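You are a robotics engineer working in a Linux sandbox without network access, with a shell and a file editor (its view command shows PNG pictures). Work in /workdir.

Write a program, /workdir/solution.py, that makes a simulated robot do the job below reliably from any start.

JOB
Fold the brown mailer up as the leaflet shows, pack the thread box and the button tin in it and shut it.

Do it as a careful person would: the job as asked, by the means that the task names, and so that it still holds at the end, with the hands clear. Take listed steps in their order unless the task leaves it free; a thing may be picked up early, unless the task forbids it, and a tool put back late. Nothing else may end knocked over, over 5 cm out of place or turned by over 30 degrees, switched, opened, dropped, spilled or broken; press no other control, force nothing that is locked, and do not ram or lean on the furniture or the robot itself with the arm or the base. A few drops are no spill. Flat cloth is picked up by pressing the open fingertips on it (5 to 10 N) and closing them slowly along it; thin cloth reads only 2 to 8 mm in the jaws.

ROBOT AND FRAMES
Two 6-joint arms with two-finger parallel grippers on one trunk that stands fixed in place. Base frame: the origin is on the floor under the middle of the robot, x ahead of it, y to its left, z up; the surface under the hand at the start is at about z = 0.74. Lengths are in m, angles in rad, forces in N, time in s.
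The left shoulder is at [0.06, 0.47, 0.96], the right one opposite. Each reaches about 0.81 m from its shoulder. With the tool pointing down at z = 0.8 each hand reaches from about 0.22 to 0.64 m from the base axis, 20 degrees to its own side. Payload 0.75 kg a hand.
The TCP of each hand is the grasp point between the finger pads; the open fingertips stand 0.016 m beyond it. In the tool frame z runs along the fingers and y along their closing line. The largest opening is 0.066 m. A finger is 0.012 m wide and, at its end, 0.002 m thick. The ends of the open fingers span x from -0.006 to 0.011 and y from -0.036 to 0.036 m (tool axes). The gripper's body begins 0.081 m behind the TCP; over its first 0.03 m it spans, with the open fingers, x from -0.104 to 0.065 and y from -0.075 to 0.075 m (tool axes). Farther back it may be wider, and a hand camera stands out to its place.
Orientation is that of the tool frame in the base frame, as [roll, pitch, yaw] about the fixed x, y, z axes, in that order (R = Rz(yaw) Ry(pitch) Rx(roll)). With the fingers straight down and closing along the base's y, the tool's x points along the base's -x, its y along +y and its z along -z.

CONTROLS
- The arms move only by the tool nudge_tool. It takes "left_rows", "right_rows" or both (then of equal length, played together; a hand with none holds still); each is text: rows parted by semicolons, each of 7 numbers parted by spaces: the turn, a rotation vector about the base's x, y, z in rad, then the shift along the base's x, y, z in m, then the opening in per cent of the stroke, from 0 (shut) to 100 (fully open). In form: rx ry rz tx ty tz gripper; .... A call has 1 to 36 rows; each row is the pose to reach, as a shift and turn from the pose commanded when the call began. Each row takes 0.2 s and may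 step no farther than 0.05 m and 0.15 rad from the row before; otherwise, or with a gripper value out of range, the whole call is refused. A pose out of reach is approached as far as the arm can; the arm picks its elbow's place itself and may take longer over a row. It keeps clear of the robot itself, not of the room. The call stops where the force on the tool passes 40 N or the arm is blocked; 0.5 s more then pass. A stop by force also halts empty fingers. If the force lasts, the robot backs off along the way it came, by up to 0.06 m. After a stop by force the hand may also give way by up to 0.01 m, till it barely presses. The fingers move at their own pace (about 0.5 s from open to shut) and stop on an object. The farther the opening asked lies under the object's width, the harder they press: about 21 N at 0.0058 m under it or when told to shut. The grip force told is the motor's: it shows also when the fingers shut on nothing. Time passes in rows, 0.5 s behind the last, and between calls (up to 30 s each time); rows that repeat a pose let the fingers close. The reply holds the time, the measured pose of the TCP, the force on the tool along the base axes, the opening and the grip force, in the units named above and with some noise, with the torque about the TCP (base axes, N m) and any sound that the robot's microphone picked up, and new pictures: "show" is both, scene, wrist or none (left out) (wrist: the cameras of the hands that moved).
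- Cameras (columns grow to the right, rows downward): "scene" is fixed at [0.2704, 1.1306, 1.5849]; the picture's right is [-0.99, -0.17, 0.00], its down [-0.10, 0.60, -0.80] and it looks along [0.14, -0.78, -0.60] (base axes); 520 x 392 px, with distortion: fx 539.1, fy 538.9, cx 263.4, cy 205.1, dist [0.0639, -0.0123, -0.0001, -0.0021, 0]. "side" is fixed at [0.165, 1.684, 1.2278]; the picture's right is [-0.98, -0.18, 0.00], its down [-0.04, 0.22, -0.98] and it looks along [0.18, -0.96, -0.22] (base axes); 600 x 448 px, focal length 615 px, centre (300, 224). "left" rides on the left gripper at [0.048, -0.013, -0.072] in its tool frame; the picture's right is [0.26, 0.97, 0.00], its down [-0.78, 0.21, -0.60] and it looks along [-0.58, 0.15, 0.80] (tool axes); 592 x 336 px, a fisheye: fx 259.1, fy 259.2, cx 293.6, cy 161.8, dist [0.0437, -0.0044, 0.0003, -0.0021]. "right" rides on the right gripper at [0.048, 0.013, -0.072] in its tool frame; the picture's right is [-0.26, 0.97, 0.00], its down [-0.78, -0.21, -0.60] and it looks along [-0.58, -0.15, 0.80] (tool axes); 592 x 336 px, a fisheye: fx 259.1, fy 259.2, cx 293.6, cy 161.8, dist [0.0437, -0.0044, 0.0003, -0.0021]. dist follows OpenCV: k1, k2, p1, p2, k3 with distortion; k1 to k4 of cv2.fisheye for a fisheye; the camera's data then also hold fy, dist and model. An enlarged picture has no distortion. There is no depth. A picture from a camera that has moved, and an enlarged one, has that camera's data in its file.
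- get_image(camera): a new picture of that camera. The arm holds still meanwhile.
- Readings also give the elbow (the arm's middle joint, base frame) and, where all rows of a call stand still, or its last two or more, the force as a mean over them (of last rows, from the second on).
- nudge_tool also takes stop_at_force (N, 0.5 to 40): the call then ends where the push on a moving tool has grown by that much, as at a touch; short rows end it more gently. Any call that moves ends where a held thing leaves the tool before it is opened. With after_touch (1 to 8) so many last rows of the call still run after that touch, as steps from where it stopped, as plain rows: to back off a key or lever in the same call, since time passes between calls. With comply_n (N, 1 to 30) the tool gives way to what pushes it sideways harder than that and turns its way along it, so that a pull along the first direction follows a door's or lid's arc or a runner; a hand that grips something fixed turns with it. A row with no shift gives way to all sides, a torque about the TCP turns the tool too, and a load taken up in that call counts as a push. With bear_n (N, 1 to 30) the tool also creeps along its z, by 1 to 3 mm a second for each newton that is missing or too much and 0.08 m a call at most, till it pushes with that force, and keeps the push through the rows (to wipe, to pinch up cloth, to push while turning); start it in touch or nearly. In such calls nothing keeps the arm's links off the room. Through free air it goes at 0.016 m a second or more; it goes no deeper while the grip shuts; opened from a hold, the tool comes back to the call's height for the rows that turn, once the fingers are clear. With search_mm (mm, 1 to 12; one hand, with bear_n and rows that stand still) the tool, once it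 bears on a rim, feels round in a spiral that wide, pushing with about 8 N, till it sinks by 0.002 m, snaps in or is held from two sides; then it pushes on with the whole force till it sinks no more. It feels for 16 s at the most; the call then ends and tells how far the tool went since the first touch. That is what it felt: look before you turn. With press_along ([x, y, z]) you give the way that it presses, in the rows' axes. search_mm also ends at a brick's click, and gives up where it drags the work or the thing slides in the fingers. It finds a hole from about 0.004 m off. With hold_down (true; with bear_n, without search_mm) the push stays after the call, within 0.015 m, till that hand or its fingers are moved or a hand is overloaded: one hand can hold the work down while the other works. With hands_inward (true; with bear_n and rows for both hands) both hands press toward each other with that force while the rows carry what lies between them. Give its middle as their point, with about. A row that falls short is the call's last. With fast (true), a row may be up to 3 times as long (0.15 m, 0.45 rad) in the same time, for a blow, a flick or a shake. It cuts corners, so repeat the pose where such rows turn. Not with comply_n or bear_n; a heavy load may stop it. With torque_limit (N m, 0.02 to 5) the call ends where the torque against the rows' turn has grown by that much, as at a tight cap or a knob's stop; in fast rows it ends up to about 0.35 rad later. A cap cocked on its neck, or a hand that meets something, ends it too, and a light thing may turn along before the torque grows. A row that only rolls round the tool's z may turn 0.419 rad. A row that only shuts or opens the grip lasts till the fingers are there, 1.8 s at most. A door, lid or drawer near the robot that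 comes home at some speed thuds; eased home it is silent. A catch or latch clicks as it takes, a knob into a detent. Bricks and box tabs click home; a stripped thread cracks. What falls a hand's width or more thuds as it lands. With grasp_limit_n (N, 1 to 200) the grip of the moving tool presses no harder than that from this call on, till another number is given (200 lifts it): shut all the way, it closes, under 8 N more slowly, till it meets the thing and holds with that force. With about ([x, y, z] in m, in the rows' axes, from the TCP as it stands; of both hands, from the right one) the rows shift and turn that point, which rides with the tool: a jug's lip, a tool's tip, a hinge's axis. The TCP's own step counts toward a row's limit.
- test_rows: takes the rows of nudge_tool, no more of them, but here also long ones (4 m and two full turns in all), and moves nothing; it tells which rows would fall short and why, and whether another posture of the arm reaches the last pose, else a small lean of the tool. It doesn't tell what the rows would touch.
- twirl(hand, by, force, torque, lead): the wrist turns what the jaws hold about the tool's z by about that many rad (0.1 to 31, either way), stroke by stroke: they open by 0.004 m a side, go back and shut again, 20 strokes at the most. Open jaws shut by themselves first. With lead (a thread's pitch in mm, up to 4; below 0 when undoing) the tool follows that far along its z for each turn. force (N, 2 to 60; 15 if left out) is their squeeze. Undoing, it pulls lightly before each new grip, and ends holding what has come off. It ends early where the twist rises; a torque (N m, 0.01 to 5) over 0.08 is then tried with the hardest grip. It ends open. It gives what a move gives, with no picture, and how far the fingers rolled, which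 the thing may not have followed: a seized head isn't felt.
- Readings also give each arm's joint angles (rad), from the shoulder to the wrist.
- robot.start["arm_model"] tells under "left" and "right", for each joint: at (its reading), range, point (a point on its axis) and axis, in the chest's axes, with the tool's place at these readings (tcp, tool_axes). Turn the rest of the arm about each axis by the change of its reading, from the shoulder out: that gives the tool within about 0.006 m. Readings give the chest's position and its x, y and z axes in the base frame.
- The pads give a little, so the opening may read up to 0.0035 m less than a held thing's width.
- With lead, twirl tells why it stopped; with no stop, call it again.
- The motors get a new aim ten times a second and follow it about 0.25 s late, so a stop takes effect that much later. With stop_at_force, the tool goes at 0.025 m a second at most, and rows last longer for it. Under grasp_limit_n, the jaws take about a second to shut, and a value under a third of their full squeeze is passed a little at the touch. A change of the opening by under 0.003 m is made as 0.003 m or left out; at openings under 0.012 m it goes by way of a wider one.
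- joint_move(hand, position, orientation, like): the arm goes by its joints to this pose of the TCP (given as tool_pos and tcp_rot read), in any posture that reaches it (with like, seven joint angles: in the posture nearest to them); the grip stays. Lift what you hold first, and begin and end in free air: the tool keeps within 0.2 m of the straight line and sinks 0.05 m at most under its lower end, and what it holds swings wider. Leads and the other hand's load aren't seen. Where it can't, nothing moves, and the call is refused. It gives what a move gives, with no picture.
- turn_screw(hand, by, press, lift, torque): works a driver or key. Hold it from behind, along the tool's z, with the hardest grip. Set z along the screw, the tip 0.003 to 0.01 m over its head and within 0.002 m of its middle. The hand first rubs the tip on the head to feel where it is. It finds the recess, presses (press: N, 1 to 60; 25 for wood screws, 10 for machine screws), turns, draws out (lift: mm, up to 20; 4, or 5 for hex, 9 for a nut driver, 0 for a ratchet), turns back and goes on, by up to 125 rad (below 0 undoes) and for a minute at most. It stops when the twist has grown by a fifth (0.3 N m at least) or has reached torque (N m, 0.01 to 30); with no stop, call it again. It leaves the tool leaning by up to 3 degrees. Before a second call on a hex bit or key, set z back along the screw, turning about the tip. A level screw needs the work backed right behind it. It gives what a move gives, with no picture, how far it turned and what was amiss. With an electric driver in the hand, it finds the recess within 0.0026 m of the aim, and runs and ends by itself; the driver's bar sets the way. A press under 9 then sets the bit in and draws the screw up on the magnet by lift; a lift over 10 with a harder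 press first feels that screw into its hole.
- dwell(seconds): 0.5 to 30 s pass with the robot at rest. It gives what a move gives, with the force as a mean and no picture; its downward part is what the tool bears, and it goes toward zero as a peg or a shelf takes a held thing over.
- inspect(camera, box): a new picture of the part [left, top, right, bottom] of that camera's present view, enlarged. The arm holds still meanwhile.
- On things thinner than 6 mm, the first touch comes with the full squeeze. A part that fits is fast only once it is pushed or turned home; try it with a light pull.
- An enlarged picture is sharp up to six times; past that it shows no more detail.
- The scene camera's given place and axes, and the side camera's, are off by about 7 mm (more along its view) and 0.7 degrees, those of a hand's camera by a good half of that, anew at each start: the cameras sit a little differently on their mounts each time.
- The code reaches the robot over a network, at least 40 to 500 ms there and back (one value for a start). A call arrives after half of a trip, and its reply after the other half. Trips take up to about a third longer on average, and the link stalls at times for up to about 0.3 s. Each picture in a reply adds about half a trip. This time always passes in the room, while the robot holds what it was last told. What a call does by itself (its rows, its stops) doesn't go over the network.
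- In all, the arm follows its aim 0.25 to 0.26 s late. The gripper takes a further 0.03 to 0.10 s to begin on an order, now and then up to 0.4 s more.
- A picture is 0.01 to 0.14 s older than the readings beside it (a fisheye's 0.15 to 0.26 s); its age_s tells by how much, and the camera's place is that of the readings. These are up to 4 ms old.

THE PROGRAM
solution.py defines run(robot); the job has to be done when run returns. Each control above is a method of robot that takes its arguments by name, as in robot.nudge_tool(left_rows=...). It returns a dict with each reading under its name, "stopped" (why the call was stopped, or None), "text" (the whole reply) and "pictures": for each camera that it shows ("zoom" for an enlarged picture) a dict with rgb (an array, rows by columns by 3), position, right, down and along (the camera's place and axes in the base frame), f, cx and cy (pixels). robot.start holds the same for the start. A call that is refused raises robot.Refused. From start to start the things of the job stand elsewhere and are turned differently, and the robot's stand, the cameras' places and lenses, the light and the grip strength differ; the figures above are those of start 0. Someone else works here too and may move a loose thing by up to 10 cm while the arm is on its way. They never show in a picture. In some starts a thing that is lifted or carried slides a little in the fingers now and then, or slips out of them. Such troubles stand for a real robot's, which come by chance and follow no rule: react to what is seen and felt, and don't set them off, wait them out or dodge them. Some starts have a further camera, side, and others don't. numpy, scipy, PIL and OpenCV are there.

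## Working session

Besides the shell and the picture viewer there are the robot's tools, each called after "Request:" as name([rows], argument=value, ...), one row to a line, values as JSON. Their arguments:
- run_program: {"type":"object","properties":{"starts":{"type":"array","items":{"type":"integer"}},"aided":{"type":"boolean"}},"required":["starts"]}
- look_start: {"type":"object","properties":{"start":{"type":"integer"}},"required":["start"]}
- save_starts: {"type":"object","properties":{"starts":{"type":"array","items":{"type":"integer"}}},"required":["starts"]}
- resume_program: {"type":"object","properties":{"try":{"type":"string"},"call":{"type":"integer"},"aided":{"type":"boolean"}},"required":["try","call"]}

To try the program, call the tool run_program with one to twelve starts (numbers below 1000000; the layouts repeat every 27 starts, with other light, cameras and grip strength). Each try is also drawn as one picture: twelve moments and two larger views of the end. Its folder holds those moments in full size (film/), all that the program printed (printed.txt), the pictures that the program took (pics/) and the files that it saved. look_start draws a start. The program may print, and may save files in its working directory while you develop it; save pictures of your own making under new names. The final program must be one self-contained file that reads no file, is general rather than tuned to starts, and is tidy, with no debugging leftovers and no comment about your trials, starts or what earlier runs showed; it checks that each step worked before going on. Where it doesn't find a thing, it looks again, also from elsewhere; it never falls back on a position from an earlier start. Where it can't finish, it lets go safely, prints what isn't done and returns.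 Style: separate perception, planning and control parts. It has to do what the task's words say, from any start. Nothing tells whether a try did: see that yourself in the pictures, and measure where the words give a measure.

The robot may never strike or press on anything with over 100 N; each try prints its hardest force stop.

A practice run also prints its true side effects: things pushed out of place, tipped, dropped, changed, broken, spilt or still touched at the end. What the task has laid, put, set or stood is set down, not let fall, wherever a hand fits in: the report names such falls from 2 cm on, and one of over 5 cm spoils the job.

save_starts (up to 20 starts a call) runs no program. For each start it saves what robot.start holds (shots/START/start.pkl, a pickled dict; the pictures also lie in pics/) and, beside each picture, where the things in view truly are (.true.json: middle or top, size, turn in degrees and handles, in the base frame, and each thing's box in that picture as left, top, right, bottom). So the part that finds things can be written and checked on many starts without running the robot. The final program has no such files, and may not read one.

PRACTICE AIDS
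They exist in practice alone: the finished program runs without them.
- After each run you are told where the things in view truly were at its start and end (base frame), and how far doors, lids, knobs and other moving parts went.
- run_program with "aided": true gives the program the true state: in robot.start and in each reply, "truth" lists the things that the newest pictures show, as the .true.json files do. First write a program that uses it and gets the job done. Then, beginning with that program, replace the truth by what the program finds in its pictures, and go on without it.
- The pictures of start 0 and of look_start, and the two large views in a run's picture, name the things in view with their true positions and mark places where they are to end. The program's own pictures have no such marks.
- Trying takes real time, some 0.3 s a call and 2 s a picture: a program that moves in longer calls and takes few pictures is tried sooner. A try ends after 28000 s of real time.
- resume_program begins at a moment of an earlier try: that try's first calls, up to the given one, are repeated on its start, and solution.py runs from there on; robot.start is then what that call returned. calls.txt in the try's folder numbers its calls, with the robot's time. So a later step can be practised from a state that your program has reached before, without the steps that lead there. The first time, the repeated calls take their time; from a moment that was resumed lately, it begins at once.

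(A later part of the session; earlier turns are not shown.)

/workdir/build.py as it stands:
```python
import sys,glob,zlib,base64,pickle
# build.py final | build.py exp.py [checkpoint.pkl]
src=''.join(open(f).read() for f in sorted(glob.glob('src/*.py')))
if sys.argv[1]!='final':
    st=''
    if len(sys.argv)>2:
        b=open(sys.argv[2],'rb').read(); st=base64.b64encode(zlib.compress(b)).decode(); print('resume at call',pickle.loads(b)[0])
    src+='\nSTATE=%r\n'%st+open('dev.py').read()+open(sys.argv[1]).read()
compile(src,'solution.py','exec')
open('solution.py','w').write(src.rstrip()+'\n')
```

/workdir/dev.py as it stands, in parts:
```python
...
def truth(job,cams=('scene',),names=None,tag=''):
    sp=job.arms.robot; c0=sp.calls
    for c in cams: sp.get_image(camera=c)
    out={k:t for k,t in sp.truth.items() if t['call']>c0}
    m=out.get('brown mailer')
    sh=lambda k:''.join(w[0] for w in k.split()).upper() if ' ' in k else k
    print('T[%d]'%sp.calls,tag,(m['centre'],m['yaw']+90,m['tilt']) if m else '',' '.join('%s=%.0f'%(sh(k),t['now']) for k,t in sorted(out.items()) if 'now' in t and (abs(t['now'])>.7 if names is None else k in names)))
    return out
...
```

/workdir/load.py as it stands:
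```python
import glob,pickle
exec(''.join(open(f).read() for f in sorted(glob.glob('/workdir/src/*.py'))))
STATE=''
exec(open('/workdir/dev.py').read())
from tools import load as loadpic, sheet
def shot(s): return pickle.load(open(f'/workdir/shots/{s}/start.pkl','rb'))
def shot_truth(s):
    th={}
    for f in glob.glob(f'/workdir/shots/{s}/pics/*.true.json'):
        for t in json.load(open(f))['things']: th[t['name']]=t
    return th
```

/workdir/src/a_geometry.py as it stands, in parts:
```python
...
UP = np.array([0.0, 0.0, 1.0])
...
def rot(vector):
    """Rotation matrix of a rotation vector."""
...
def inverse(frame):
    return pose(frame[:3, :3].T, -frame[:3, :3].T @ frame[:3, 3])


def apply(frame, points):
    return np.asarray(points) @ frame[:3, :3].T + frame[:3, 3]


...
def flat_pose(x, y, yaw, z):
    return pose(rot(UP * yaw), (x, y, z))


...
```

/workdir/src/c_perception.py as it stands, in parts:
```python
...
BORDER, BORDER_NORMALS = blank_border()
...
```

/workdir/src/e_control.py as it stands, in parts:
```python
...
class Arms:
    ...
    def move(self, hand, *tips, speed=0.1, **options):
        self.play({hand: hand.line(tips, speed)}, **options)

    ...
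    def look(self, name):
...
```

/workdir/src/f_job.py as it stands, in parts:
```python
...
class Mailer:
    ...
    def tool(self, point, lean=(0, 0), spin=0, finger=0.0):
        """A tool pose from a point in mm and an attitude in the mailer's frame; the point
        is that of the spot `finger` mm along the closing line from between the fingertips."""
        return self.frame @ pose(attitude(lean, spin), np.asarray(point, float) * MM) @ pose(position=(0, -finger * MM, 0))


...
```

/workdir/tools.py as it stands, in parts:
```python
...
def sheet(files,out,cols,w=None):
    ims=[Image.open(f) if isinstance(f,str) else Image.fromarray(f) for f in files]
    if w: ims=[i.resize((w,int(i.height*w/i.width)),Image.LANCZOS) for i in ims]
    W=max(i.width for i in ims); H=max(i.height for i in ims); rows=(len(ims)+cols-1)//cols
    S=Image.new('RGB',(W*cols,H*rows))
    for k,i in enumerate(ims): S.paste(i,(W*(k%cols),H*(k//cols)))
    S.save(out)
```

Request:
resume_program(try="011_start20", call=43, aided=true)

```text
start 20: the program ran to its end; ended at 162 s after 33 calls; force stops 0; side effects: parcel left back ear is still touched; parcel right side is still touched; picture: runs/016_start20/film.png
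truly, at the start (base frame, m): brown mailer middle [0.335, 0.095, 0.741], turned -80.0 degrees; thread box middle [0.421, -0.202, 0.753], turned 24.0 degrees; brown mailer inside top [0.339, 0.095, 0.743], turned -80.0 degrees; button tin middle [0.461, -0.277, 0.752], turned 38.0 degrees; brown mailer back wall middle [0.415, 0.109, 0.741], turned to -0.0 degrees (shut 90.0, open 0.0); brown mailer front wall middle [0.256, 0.08, 0.741], turned to -0.0 degrees (shut 90.0, open 0.0); brown mailer left outer wall middle [0.314, 0.211, 0.741], turned to -0.0 degrees (shut 90.0, open 0.0); brown mailer right outer wall middle [0.356, -0.022, 0.741], turned to -0.0 degrees (shut 90.0, open 0.0); brown mailer left back ear middle [0.394, 0.214, 0.741], turned to 0.0 degrees (shut 90.0, open 0.0); brown mailer left front ear middle [0.238, 0.186, 0.741], turned to -0.0 degrees (shut 90.0, open 0.0); brown mailer right back ear middle [0.432, 0.003, 0.741], turned to 0.0 degrees (shut 90.0, open 0.0); brown mailer right front ear middle [0.276, -0.025, 0.741], turned to -0.0 degrees (shut 90.0, open 0.0); brown mailer left wall top middle [0.308, 0.243, 0.741], turned to -0.0 degrees (shut 90.0, open 0.0); brown mailer right wall top middle [0.362, -0.054, 0.741], turned to -0.0 degrees (shut 90.0, open 0.0); brown mailer lid middle [0.493, 0.123, 0.741], turned to -0.0 degrees (shut 90.0, open 0.0); brown mailer left inner wall middle [0.303, 0.275, 0.741], turned to -0.0 degrees (shut 90.0, open 0.0)
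truly, at the end (base frame, m): brown mailer middle [0.366, 0.097, 0.742], turned -87.0 degrees; thread box middle [0.421, -0.202, 0.753], turned 24.0 degrees; brown mailer inside top [0.37, 0.097, 0.743], turned -87.0 degrees; button tin middle [0.461, -0.277, 0.752], turned 38.0 degrees; brown mailer right outer wall middle [0.372, -0.021, 0.741], turned to -0.0 degrees (shut 90.0, open 0.0); brown mailer right wall top middle [0.374, -0.054, 0.741], turned to 0.2 degrees (shut 90.0, open 0.0); brown mailer left back ear middle [0.44, 0.187, 0.764], turned to 88.5 degrees (shut 90.0, open 0.0); brown mailer right inner wall middle [0.376, -0.086, 0.742], turned to -0.0 degrees (shut 90.0, open 0.0); brown mailer right front ear middle [0.292, -0.015, 0.742], turned to 1.4 degrees (shut 90.0, open 0.0); brown mailer right back ear middle [0.451, -0.006, 0.742], turned to 1.4 degrees (shut 90.0, open 0.0); brown mailer back wall middle [0.447, 0.101, 0.742], turned to -0.0 degrees (shut 90.0, open 0.0); brown mailer left outer wall middle [0.359, 0.215, 0.742], turned to 0.0 degrees (shut 90.0, open 0.0); brown mailer left lid wing middle [0.521, 0.204, 0.742], turned to 0.1 degrees (shut 90.0, open 0.0); brown mailer lid middle [0.526, 0.106, 0.742], turned to 0.0 degrees (shut 90.0, open 0.0); brown mailer left wall top middle [0.357, 0.247, 0.742], turned to -0.0 degrees (shut 90.0, open 0.0); brown mailer front wall middle [0.285, 0.092, 0.742], turned to 0.0 degrees (shut 90.0, open 0.0)
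truly, parts that move: brown mailer back wall turns from 90 (shut) to 0 (open) degrees: -0 at the start, -0.1 to -0 on the way, -0 at the end; brown mailer front wall turns from 90 (shut) to 0 (open) degrees: -0 at the start, -0 to -0 on the way, 0 at the end; brown mailer left outer wall turns from 90 (shut) to 0 (open) degrees: -0 at the start, -0 to 0.1 on the way, 0 at the end; brown mailer right outer wall turns from 90 (shut) to 0 (open) degrees: -0 at the start, -0 to 1.6 on the way, -0 at the end; brown mailer left back ear turns from 90 (shut) to 0 (open) degrees: 0 at the start, 0 to 132.8 on the way, 88.5 at the end; brown mailer left front ear turns from 90 (shut) to 0 (open) degrees: -0 at the start, -0 to -0 on the way, 0 at the end; brown mailer right back ear turns from 90 (shut) to 0 (open) degrees: 0 at the start, 0 to 1.5 on the way, 1.4 at the end; brown mailer right front ear turns from 90 (shut) to 0 (open) degrees: -0 at the start, -0 to 1.5 on the way, 1.4 at the end
  F 40 [ 79.5 122.1  29. ] [-11.1  14.6   8.5] w 40.0 g 4.8 T[50]  ([0.365, 0.097, 0.741], 3.0, 0) LBE=42
T[52]  ([0.365, 0.097, 0.741], 3.0, 0) LBE=17
  F  [ 75.1 127.9   3.1] [-7.   5.4  1.8] w 66.0 g 0.0 T[55]  ([0.365, 0.097, 0.741], 3.0, 0) LBE=17
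  F 60 [ 76.4 108.1  29. ] [ 0.3  2.  -6.1] w 66.0 g 0.1 T[57]  ([0.365, 0.097, 0.744], 3.0, 2) LBE=53 RBE=2 RFE=2 ROW=2
  F back [ 74.1 121.7   4.8] [ 2.3 -0.1  3.5] w 66.0 g 0.1 T[59]  ([0.365, 0.097, 0.741], 3.0, 0) LBE=26 RBE=1 RFE=1
  F 90 [75.5 89.9 33.5] [-7.9  7.9  2.2] w 66.0 g 0.1 T[61]  ([0.366, 0.097, 0.743], 3.0, 1) LBE=83 RBE=1 RFE=1 ROW=1
  F back [ 74.9 112.   21.7] [ 6.1 -3.6 -0.7] w 66.0 g 0.0 T[63]  ([0.366, 0.097, 0.742], 3.0, 0) LBE=48 RBE=1 RFE=1
  F 105 [76.  79.  33.9] [-8.6  7.1  1.5] w 66.0 g 0.1 T[65]  ([0.366, 0.097, 0.742], 3.0, 0) LBE=102 RBE=1 RFE=1
  F back [ 75.3 104.8  26.9] [ 8.8 -6.8 -4.5] w 66.0 g 0.0 T[67]  ([0.366, 0.097, 0.742], 3.0, 0) LBE=60 RBE=1 RFE=1
  F 120 [76.1 69.2 31.1] [-8.   7.   1.6] w 66.0 g 0.1 T[69]  ([0.366, 0.097, 0.741], 3.0, 0) LBE=118 RBE=1 RFE=1
  F back [74.1 96.6 31. ] [ 8.8 -7.  -5.4] w 66.0 g 0.0 T[71]  ([0.366, 0.097, 0.742], 3.0, 0) LBE=73 RBE=1 RFE=1
  F 135 [77.7 61.7 26. ] [-7.1  7.8  3.1] w 66.0 g 0.0 T[73]  ([0.366, 0.097, 0.741], 3.0, 0) LBE=133 RBE=1 RFE=1
  F back [74.3 87.3 32.8] [ 9.1 -7.2 -5.6] w 66.0 g 0.0 T[75]  ([0.366, 0.097, 0.742], 3.0, 0) LBE=89 RBE=1 RFE=1
CK end 76
```

```bash
cd /workdir && cat > exp.py <<'E'
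def experiment(job):
    A=job.arms; L,R=A.left,A.right; M=job.mailer
    def fp(tag=''): print('  F',tag,apply(inverse(M.frame)@L.tip,[[0,L.width/2+.0003,0]]).ravel()*1000,inverse(M.frame)[:3,:3]@L.force,'w %.1f g %.1f'%(L.width*1000,A.reply['left_grip_force']),end=' ')
    u=76
    T=lambda p,le,f=-33.3:M.tool(p,(0,le),0,f)
    def arc(a,r=36): 
        a=np.radians(a); return T((u,84.8+r*np.cos(a)+1.5*np.sin(a),r*np.sin(a)-1.5*np.cos(a)),20,33.3)
    A.move(L,*[arc(x) for x in np.arange(90,34,-15)],speed=.05); fp('back'); truth(job,('side',))
    A.robot.dwell(seconds=20); truth(job,('side',))
    for a,hold in ((135,0),(135,10),(150,0),(160,0)):
        A.move(L,*[arc(x) for x in np.arange(45,a+1,5)],speed=.05); fp(a); truth(job,('side',))
        if hold: A.robot.dwell(seconds=hold)
        A.move(L,*[arc(x) for x in np.arange(a,40,-15)],speed=.08); fp('back'); truth(job,('side',))
    A.look('left')
E
python3 build.py exp.py runs/016_start20/ck_end.pkl
```

```text
resume at call 76
```

Request:
resume_program(try="016_start20", call=76, aided=true)

```text
start 20: the program ran to its end; ended at 232 s after 22 calls; force stops 0; side effects: parcel right side is still touched; picture: runs/017_start20/film.png
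truly, at the start (base frame, m): brown mailer middle [0.335, 0.095, 0.741], turned -80.0 degrees; thread box middle [0.421, -0.202, 0.753], turned 24.0 degrees; brown mailer inside top [0.339, 0.095, 0.743], turned -80.0 degrees; button tin middle [0.461, -0.277, 0.752], turned 38.0 degrees; brown mailer back wall middle [0.415, 0.109, 0.741], turned to -0.0 degrees (shut 90.0, open 0.0); brown mailer front wall middle [0.256, 0.08, 0.741], turned to -0.0 degrees (shut 90.0, open 0.0); brown mailer left outer wall middle [0.314, 0.211, 0.741], turned to -0.0 degrees (shut 90.0, open 0.0); brown mailer right outer wall middle [0.356, -0.022, 0.741], turned to -0.0 degrees (shut 90.0, open 0.0); brown mailer left back ear middle [0.394, 0.214, 0.741], turned to 0.0 degrees (shut 90.0, open 0.0); brown mailer left front ear middle [0.238, 0.186, 0.741], turned to -0.0 degrees (shut 90.0, open 0.0); brown mailer right back ear middle [0.432, 0.003, 0.741], turned to 0.0 degrees (shut 90.0, open 0.0); brown mailer right front ear middle [0.276, -0.025, 0.741], turned to -0.0 degrees (shut 90.0, open 0.0); brown mailer left wall top middle [0.308, 0.243, 0.741], turned to -0.0 degrees (shut 90.0, open 0.0); brown mailer right wall top middle [0.362, -0.054, 0.741], turned to -0.0 degrees (shut 90.0, open 0.0); brown mailer lid middle [0.493, 0.123, 0.741], turned to -0.0 degrees (shut 90.0, open 0.0); brown mailer left inner wall middle [0.303, 0.275, 0.741], turned to -0.0 degrees (shut 90.0, open 0.0)
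truly, at the end (base frame, m): brown mailer middle [0.366, 0.097, 0.742], turned -87.0 degrees; thread box middle [0.421, -0.202, 0.753], turned 24.0 degrees; brown mailer inside top [0.37, 0.097, 0.743], turned -87.0 degrees; button tin middle [0.461, -0.277, 0.752], turned 38.0 degrees; brown mailer right outer wall middle [0.372, -0.021, 0.741], turned to -0.0 degrees (shut 90.0, open 0.0); brown mailer right wall top middle [0.374, -0.054, 0.741], turned to 0.2 degrees (shut 90.0, open 0.0); brown mailer left back ear middle [0.441, 0.186, 0.764], turned to 89.9 degrees (shut 90.0, open 0.0); brown mailer right inner wall middle [0.376, -0.085, 0.742], turned to -0.0 degrees (shut 90.0, open 0.0); brown mailer right front ear middle [0.292, -0.015, 0.742], turned to 1.4 degrees (shut 90.0, open 0.0); brown mailer right back ear middle [0.451, -0.006, 0.742], turned to 1.4 degrees (shut 90.0, open 0.0); brown mailer left outer wall middle [0.36, 0.215, 0.742], turned to 0.0 degrees (shut 90.0, open 0.0); brown mailer back wall middle [0.447, 0.101, 0.741], turned to -0.0 degrees (shut 90.0, open 0.0); brown mailer left lid wing middle [0.521, 0.204, 0.742], turned to 0.1 degrees (shut 90.0, open 0.0); brown mailer left wall top middle [0.358, 0.248, 0.742], turned to -0.0 degrees (shut 90.0, open 0.0); brown mailer lid middle [0.526, 0.106, 0.742], turned to 0.0 degrees (shut 90.0, open 0.0); brown mailer left inner wall middle [0.356, 0.28, 0.742], turned to -0.0 degrees (shut 90.0, open 0.0)
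truly, parts that move: brown mailer back wall turns from 90 (shut) to 0 (open) degrees: -0 at the start, -0.1 to -0 on the way, -0 at the end; brown mailer front wall turns from 90 (shut) to 0 (open) degrees: -0 at the start, -0 to -0 on the way, 0 at the end; brown mailer left outer wall turns from 90 (shut) to 0 (open) degrees: -0 at the start, -0 to 0.1 on the way, 0 at the end; brown mailer right outer wall turns from 90 (shut) to 0 (open) degrees: -0 at the start, -0 to 1.6 on the way, -0 at the end; brown mailer left back ear turns from 90 (shut) to 0 (open) degrees: 0 at the start, 0 to 158.4 on the way, 89.9 at the end; brown mailer left front ear turns from 90 (shut) to 0 (open) degrees: -0 at the start, -0 to -0 on the way, 0 at the end; brown mailer right back ear turns from 90 (shut) to 0 (open) degrees: 0 at the start, 0 to 1.5 on the way, 1.4 at the end; brown mailer right front ear turns from 90 (shut) to 0 (open) degrees: -0 at the start, -0 to 1.5 on the way, 1.4 at the end
  F back [ 73.7 113.   20.4] [ 6.2 -4.2 -0.9] w 66.0 g 0.0 T[78]  ([0.366, 0.097, 0.742], 3.0, 0) LBE=71 RBE=1 RFE=1
T[80]  ([0.366, 0.097, 0.742], 3.0, 0) LBE=71 RBE=1 RFE=1
  F 135 [76.3 61.  24.6] [-7.7  6.4  4.1] w 66.0 g 0.0 T[82]  ([0.366, 0.097, 0.741], 3.0, 0) LBE=134 RBE=1 RFE=1
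  F back [ 74.9 112.2  21.1] [ 4.8 -4.8 -0.6] w 66.0 g 0.1 T[84]  ([0.366, 0.097, 0.742], 3.0, 0) LBE=75 RBE=1 RFE=1
  F 135 [77.3 61.9 26.4] [-7.7  6.2  3.1] w 66.0 g 0.1 T[86]  ([0.366, 0.097, 0.741], 3.0, 0) LBE=133 RBE=1 RFE=1
  F back [ 74.  112.3  22.7] [ 1.  -0.7  0.3] w 66.0 g 0.0 T[89]  ([0.366, 0.097, 0.741], 3.0, 0) LBE=79 RBE=1 RFE=1
  F 150 [77.6 55.8 19.3] [-7.6  6.6  3.6] w 66.0 g 0.0 T[91]  ([0.366, 0.097, 0.741], 3.0, 0) LBE=147 RBE=1 RFE=1
  F back [ 73.8 113.2  21. ] [ 6.5 -4.9 -1.6] w 66.0 g 0.0 T[93]  ([0.366, 0.097, 0.742], 3.0, 0) LBE=84 RBE=1 RFE=1
  F 160 [77.9 52.1 13.3] [-7.   7.6  3.7] w 66.0 g 0.1 T[95]  ([0.366, 0.097, 0.741], 3.0, 0) LBE=158 RBE=1 RFE=1
  F back [ 74.5 106.6  26.7] [ 9.2 -7.1 -5.6] w 66.0 g 0.3 T[97]  ([0.366, 0.097, 0.742], 3.0, 0) LBE=90 RBE=1 RFE=1
CK end 98
```

```bash
cd /workdir
cat > t.py <<'E'
from load import *
import re
ims=[]
for s in range(27):
    th=shot_truth(s); m=th['brown mailer']; t=th.get('goods tray')
    c=np.array(m['centre'][:2]); 
    a,b=th.get('thread box'),th.get('button tin')
    print(s,np.round(c*1000),m['yaw']+90,'tray',(np.round(np.array(t['centre'][:2])*1000),t['yaw'],t['size']) if t else None,'box',np.round(np.array(a['centre'][:2])*1000) if a else None,a['yaw'] if a else '','tin',np.round(np.array(b['centre'][:2])*1000) if b else None,[k for k in th if 'mailer' not in k and k not in('goods tray','thread box','button tin')])
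E
python3 t.py; ls runs/003_start0/pics runs/004_start0/pics | head -40
```

```text
0 [354. 161.] 19.0 tray (array([ 395., -178.]), 127.0, [0.13, 0.19, 0.012]) box [ 363. -202.] 123.0 tin [ 431. -151.] []
1 [313. 189.] 4.0 tray None box [367. -94.] -76.0 tin [ 286. -119.] []
2 [368.  34.] -14.0 tray (array([ 462., -325.]), -107.0, [0.13, 0.19, 0.012]) box [ 501. -337.] -111.0 tin [ 419. -312.] []
3 [373. 159.] 5.0 tray None box [ 475. -242.] 131.0 tin [ 535. -183.] []
4 [240. 123.] -21.0 tray (array([ 321., -181.]), -91.0, [0.13, 0.19, 0.012]) box [ 361. -181.] -95.0 tin [ 276. -179.] []
5 [300.  77.] 12.0 tray (array([ 367., -265.]), -79.0, [0.13, 0.19, 0.012]) box [ 407. -258.] -83.0 tin [ 323. -274.] []
6 [298.  63.] -15.0 tray (array([ 344., -323.]), 24.0, [0.13, 0.19, 0.012]) box [ 328. -286.] 20.0 tin [ 363. -364.] []
7 [328. 250.] 11.0 tray (array([ 459., -130.]), 55.0, [0.13, 0.19, 0.012]) box [ 426. -107.] 51.0 tin [ 496. -156.] []
8 [404. 170.] 5.0 tray None box [ 561. -130.] -106.0 tin [ 478. -113.] []
9 [309.  93.] -17.0 tray (array([ 445., -306.]), -11.0, [0.13, 0.19, 0.012]) box [ 452. -267.] -15.0 tin [ 437. -351.] []
10 [298. 212.] 18.0 tray None box [ 484. -131.] -102.0 tin [ 400. -120.] []
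11 [342.  87.] 14.0 tray (array([ 494., -230.]), -58.0, [0.13, 0.19, 0.012]) box [ 528. -209.] -62.0 tin [ 455. -254.] []
12 [401. 162.] 15.0 tray None box [ 439. -202.] 7.0 tin [ 456. -285.] []
13 [349. 144.] 21.0 tray (array([ 427., -175.]), -131.0, [0.13, 0.19, 0.012]) box [ 458. -201.] -135.0 tin [ 393. -146.] []
14 [296. 182.] 18.0 tray (array([ 362., -196.]), 45.0, [0.13, 0.19, 0.012]) box [ 334. -167.] 41.0 tin [ 393. -228.] []
15 [375.  49.] -12.0 tray None box [ 416. -223.] 67.0 tin [ 497. -251.] []
16 [349. 145.] -26.0 tray (array([ 405., -157.]), 28.0, [0.13, 0.19, 0.012]) box [ 386. -121.] 24.0 tin [ 426. -196.] []
17 [356. -11.] 9.0 tray (array([ 486., -311.]), 27.0, [0.13, 0.19, 0.012]) box [ 467. -276.] 23.0 tin [ 506. -351.] []
18 [372.  97.] 14.0 tray (array([ 417., -298.]), 171.0, [0.13, 0.19, 0.012]) box [ 411. -338.] 167.0 tin [ 424. -254.] []
19 [311.  51.] -8.0 tray (array([ 418., -322.]), -46.0, [0.13, 0.19, 0.012]) box [ 447. -294.] -50.0 tin [ 386. -353.] []
20 [335.  95.] 10.0 tray None box [ 421. -202.] 24.0 tin [ 461. -277.] []
21 [354. 165.] -6.0 tray None box [ 458. -237.] -174.0 tin [ 443. -153.] []
22 [286. 148.] -4.0 tray None box [ 415. -281.] 105.0 tin [ 495. -253.] []
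23 [250. 172.] -12.0 tray (array([ 344., -126.]), 13.0, [0.13, 0.19, 0.012]) box [335. -87.] 9.0 tin [ 354. -170.] []
24 [353. 152.] 19.0 tray None box [ 495. -186.] -163.0 tin [ 464. -107.] []
25 [310. 174.] 6.0 tray None box [ 390. -185.] -107.0 tin [ 307. -165.] []
26 [393.  46.] 18.0 tray (array([ 424., -268.]), 58.0, [0.13, 0.19, 0.012]) box [ 390. -247.] 54.0 tin [ 462. -292.] []
runs/003_start0/pics:
000_left.json
000_left.png
000_right.json
000_right.png
000_scene.json
000_scene.png
000_side.json
000_side.png
001_zoom.json
001_zoom.png
002_zoom.json
002_zoom.png
003_zoom.json
003_zoom.png
004_zoom.json
004_zoom.png
005_left.json
005_left.png
005_scene.json
005_scene.png
006_zoom.json
006_zoom.png
007_zoom.json
007_zoom.png

runs/004_start0/pics:
000_left.json
000_left.png
000_right.json
000_right.png
000_scene.json
000_scene.png
000_side.json
000_side.png
001_left.json
001_left.png
001_scene.json
001_scene.png
002_zoom.json
```

```bash
cd /workdir && python3 -c "
from tools import *
sheet(['runs/003_start0/pics/%s_zoom.png'%k for k in ('001','002','003','004')],'v/a.png',2,700)"
```

```text
(no output)
```

View /workdir/v/a.png

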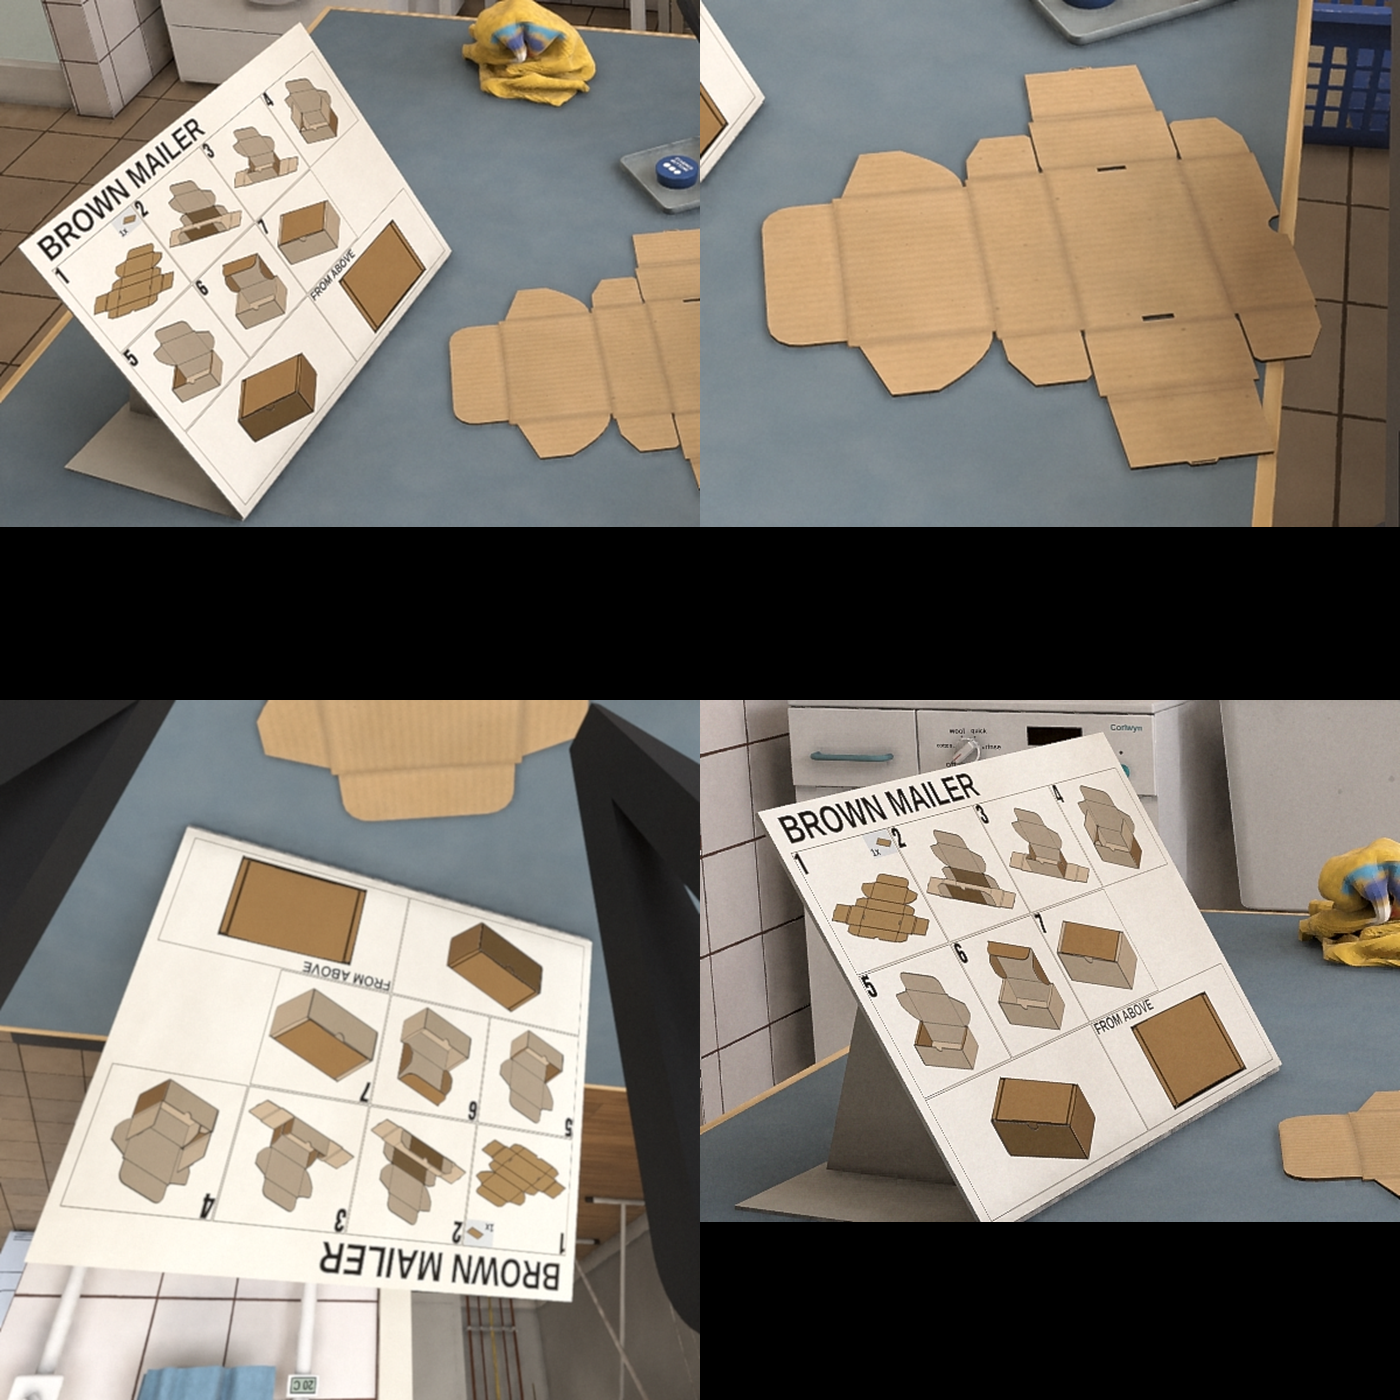

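View /workdir/runs/017_start20/film.png

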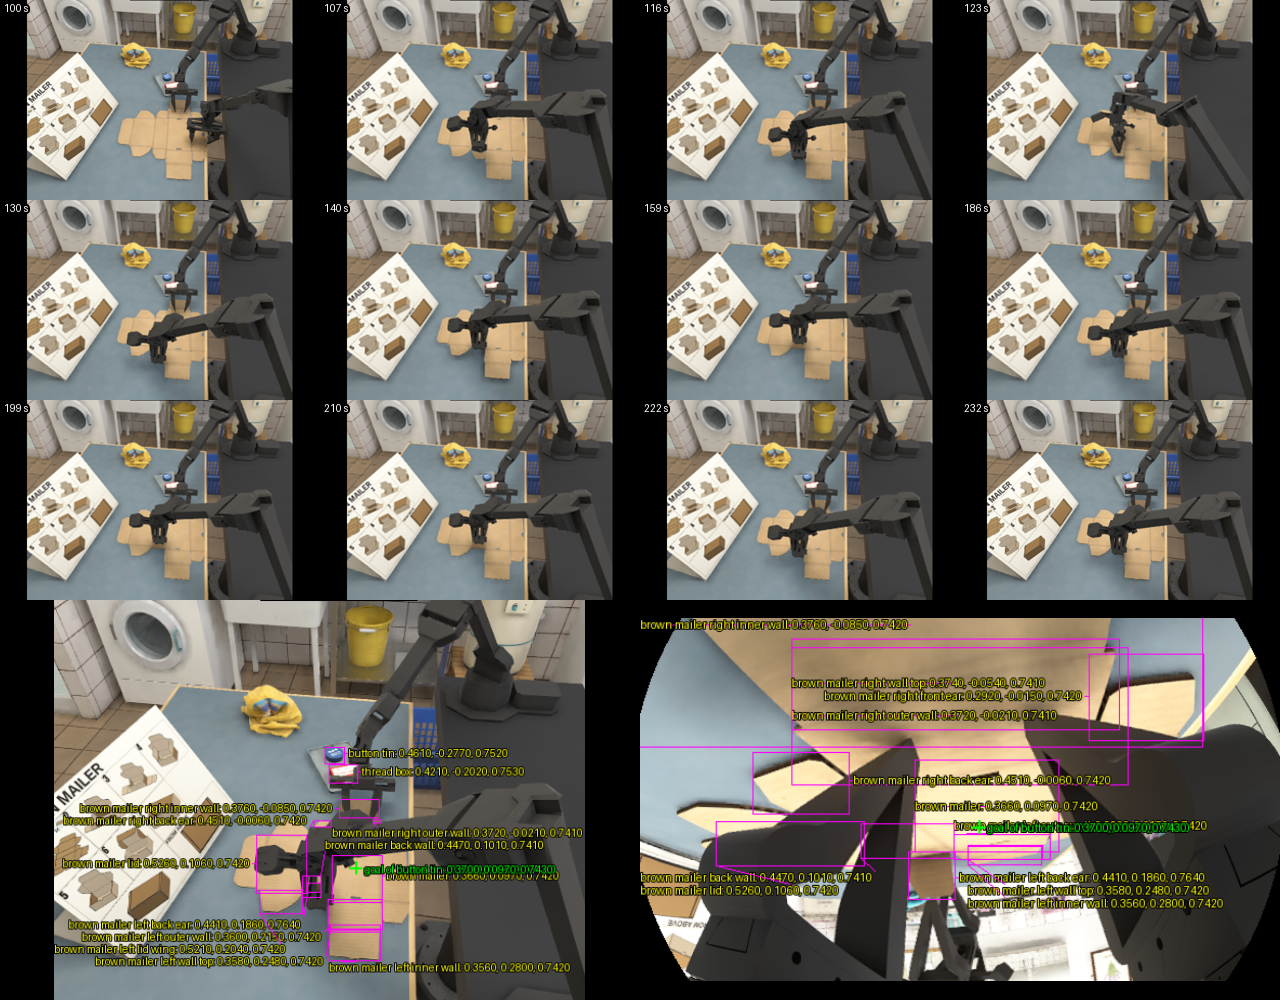

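```bash
cd /workdir
ls runs/004_start0/pics/*zoom.png runs/005_start0/pics/*zoom.png; python3 -c "
from tools import *
sheet(sorted(glob.glob('runs/00[45]_start0/pics/*zoom.png')),'v/a.png',4,400)"
```

```text
runs/004_start0/pics/002_zoom.png
runs/004_start0/pics/003_zoom.png
runs/004_start0/pics/004_zoom.png
runs/004_start0/pics/005_zoom.png
runs/004_start0/pics/006_zoom.png
runs/004_start0/pics/007_zoom.png
runs/004_start0/pics/008_zoom.png
runs/004_start0/pics/009_zoom.png
runs/004_start0/pics/010_zoom.png
runs/004_start0/pics/011_zoom.png
runs/004_start0/pics/012_zoom.png
runs/004_start0/pics/013_zoom.png
runs/004_start0/pics/014_zoom.png
runs/005_start0/pics/002_zoom.png
runs/005_start0/pics/006_zoom.png
runs/005_start0/pics/007_zoom.png
runs/005_start0/pics/009_zoom.png
runs/005_start0/pics/010_zoom.png
runs/005_start0/pics/014_zoom.png
runs/005_start0/pics/015_zoom.png
runs/005_start0/pics/017_zoom.png
runs/005_start0/pics/018_zoom.png
```

View /workdir/v/a.png

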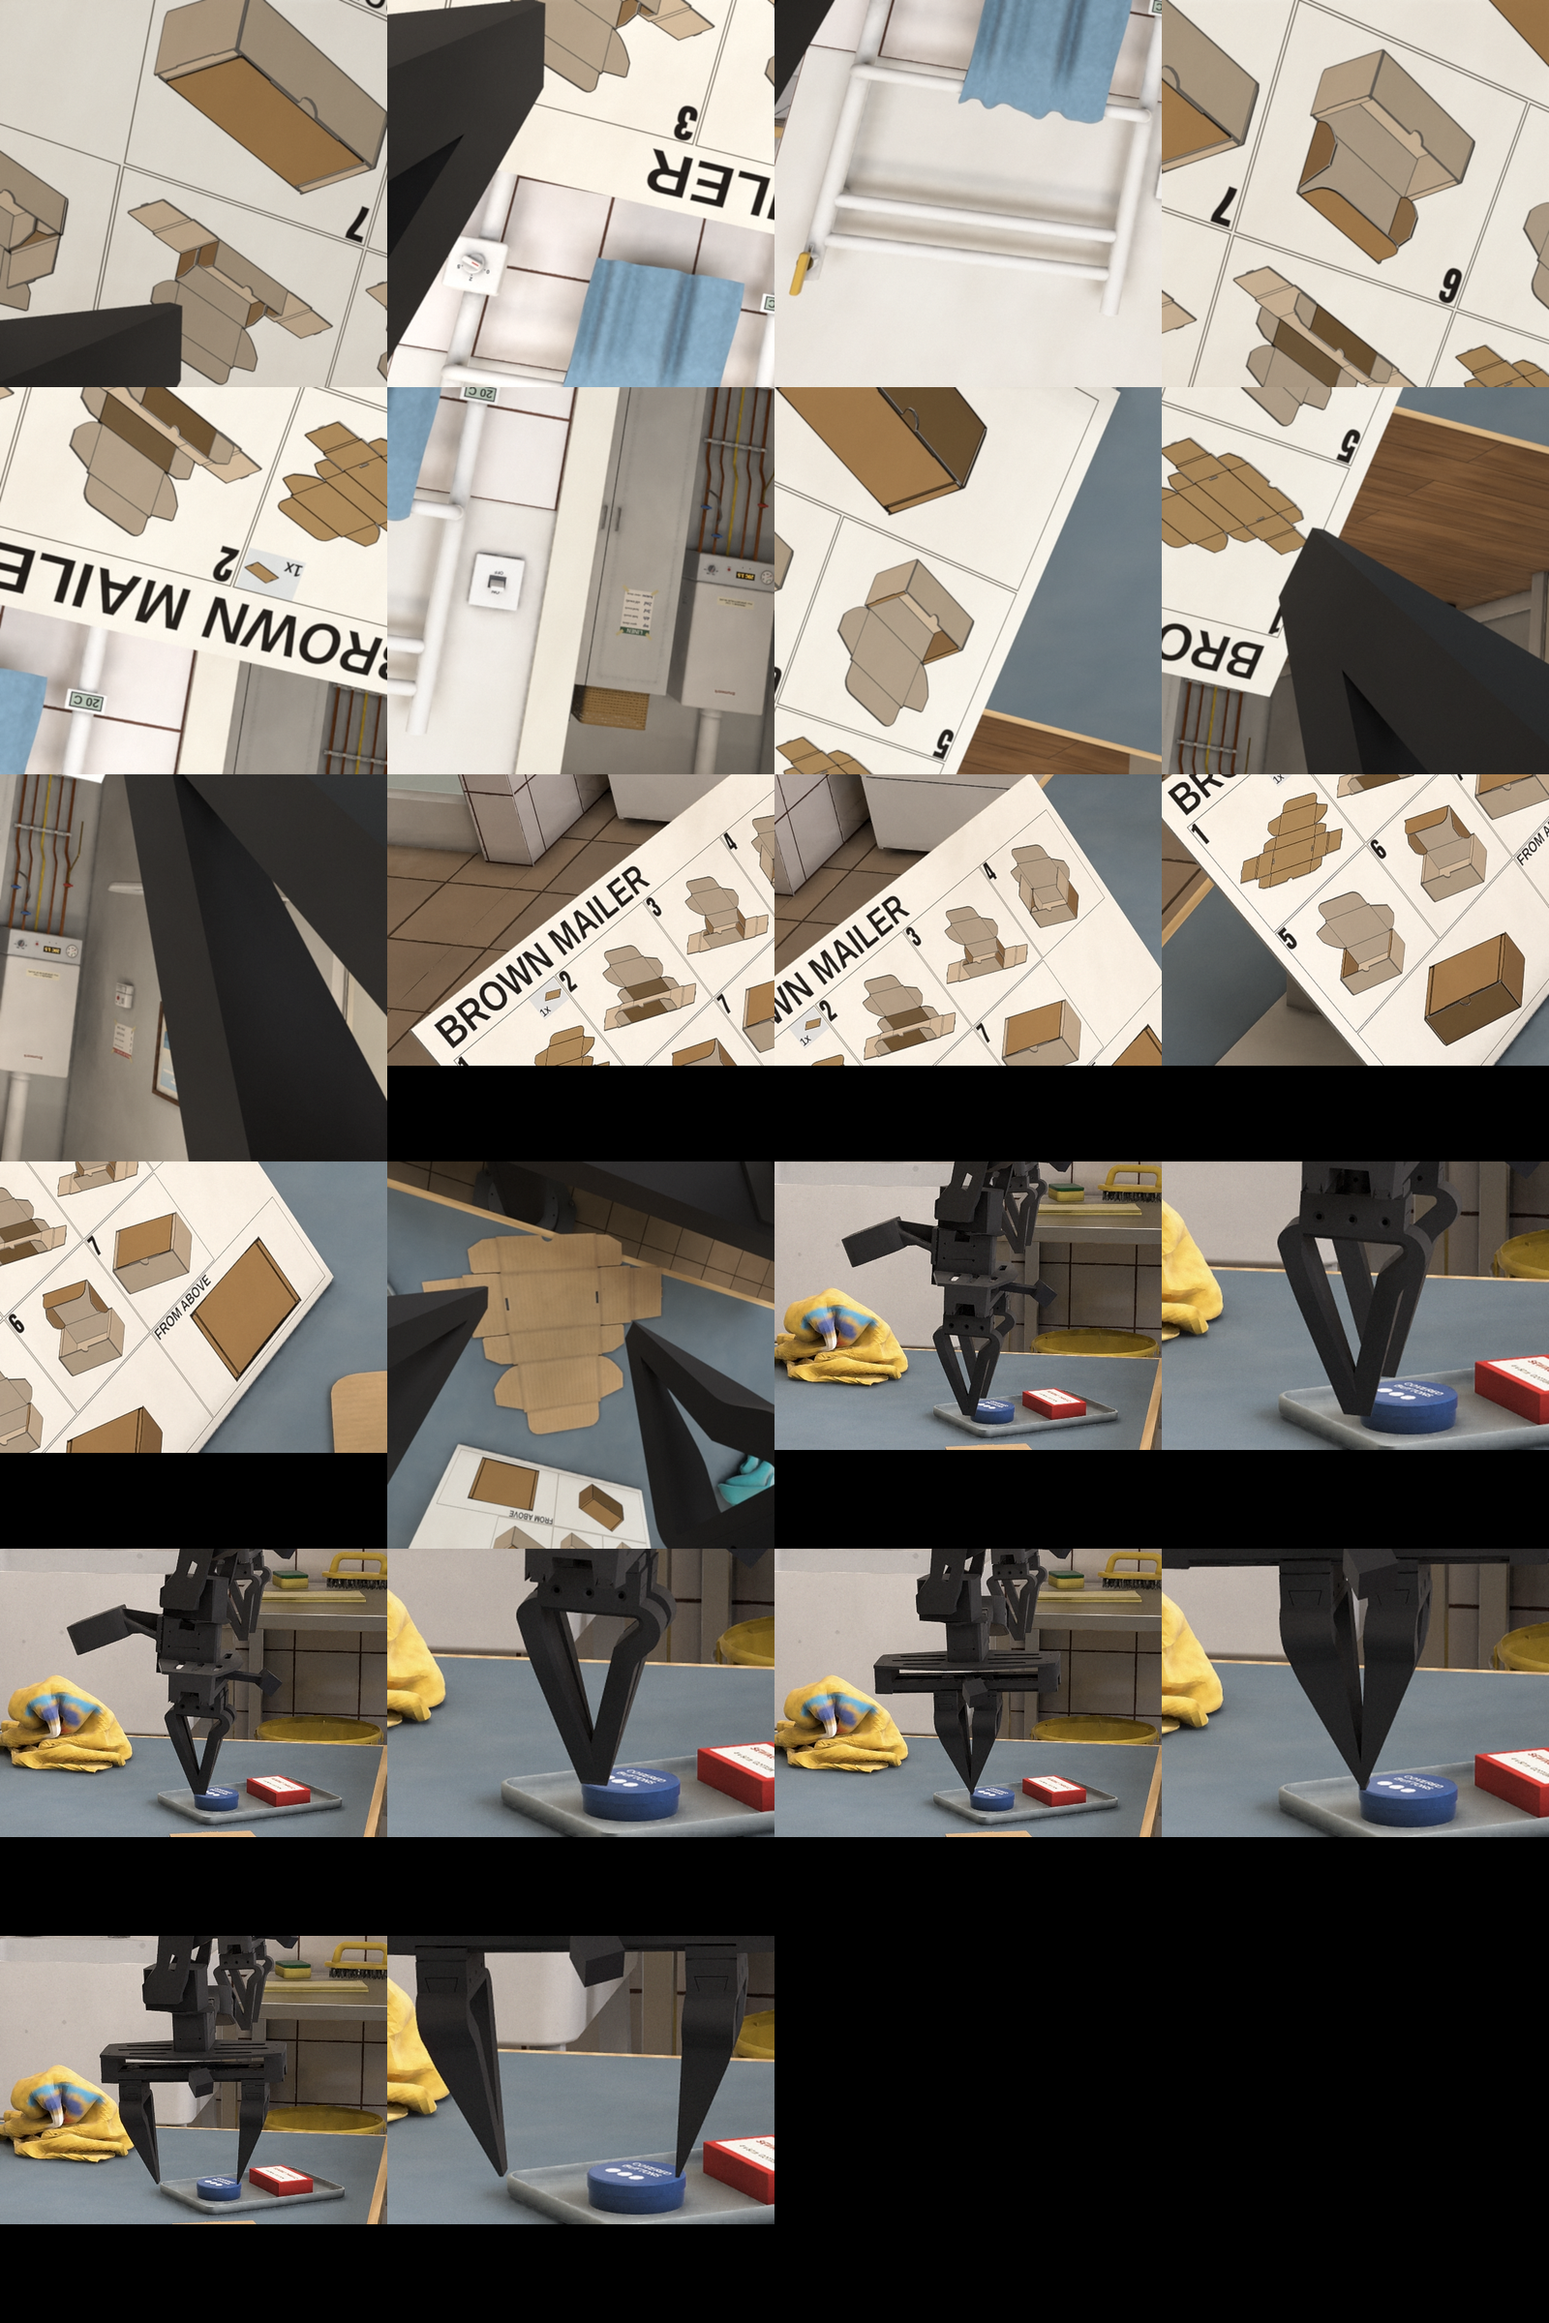

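```bash
cd /workdir && cat > lay.py <<'E'
from load import *
def tray_of(s):
    th=shot_truth(s); a,b=th['thread box'],th['button tin']
    c=(np.array(a['centre'][:2])+b['centre'][:2])/2; return c,np.radians(a['yaw']+4)
def tray_dist(s,P,tr=None):
    c,y=tr or tray_of(s); q=np.abs((P[...,:2]-c)@rot(UP*y)[:2,:2])-[.065,.095]
    return np.linalg.norm(np.maximum(q,0),axis=-1)+np.minimum(q.max(-1),0)
if __name__=='__main__':
  for s in range(27):
    th=shot_truth(s); m=th['brown mailer']; tr=tray_of(s); edge=m['centre'][0]-.10
    x=max(.35,edge+.13); out=[]
    for yaw in (-30,-20,-10,0,10,20):
        for y in np.arange(.3,-.1,-.005):
            if tray_dist(s,apply(flat_pose(x,y,np.radians(yaw),0),BORDER),tr).min()<.012: break
        out.append(int(y*1000+5))
    box=np.array([[u,v,0] for u in np.linspace(-.055,.055,9) for v in (-.09,-.06,0)])
    for y in np.arange(.3,-.15,-.005):
            if tray_dist(s,apply(flat_pose(x,y,0,0),box),tr).min()<.012: break
    print(s,'x %.3f'%x,out,'box',int(y*1000))
E
python3 lay.py
```

```text
0 x 0.384 [114, 104, 134, 154, 154, 154] box 29
1 x 0.350 [169, 189, 199, 209, 204, 209] box 84
2 x 0.398 [-50, -30, -5, -10, -5, -20] box -135
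3 x 0.403 [99, 94, 64, 49, 74, 94] box -65
4 x 0.350 [104, 114, 114, 109, 114, 109] box -15
5 x 0.350 [29, 19, 29, 29, 29, 29] box -90
6 x 0.350 [-30, -5, 14, 14, 14, 4] box -115
7 x 0.358 [174, 134, 134, 184, 194, 194] box 74
8 x 0.434 [159, 129, 189, 184, 189, 184] box 59
9 x 0.350 [4, -20, -45, 19, 14, 19] box -105
10 x 0.350 [154, 129, 179, 174, 179, 174] box 49
11 x 0.372 [69, 49, 44, 24, 39, 39] box -95
12 x 0.431 [59, 69, 79, 84, 79, 84] box -40
13 x 0.379 [109, 119, 164, 164, 164, 159] box 34
14 x 0.350 [79, 124, 144, 139, 144, 109] box 14
15 x 0.405 [34, 74, 79, 79, 84, 69] box -45
16 x 0.379 [119, 149, 169, 179, 174, 179] box 54
17 x 0.386 [9, -10, -25, -10, 0, 0] box -130
18 x 0.402 [4, 34, 29, 34, 34, 24] box -95
19 x 0.350 [4, -35, -55, -25, 0, -5] box -140
20 x 0.365 [89, 49, 64, 79, 84, 84] box -40
21 x 0.384 [124, 99, 119, 124, 119, 124] box 0
22 x 0.350 [24, 9, 0, 4, 9, 4] box -115
23 x 0.350 [174, 189, 199, 204, 199, 204] box 74
24 x 0.383 [174, 159, 149, 159, 164, 159] box 39
25 x 0.350 [124, 124, 124, 129, 124, 114] box 4
26 x 0.423 [29, 59, 54, 59, 44, 19] box -65
```

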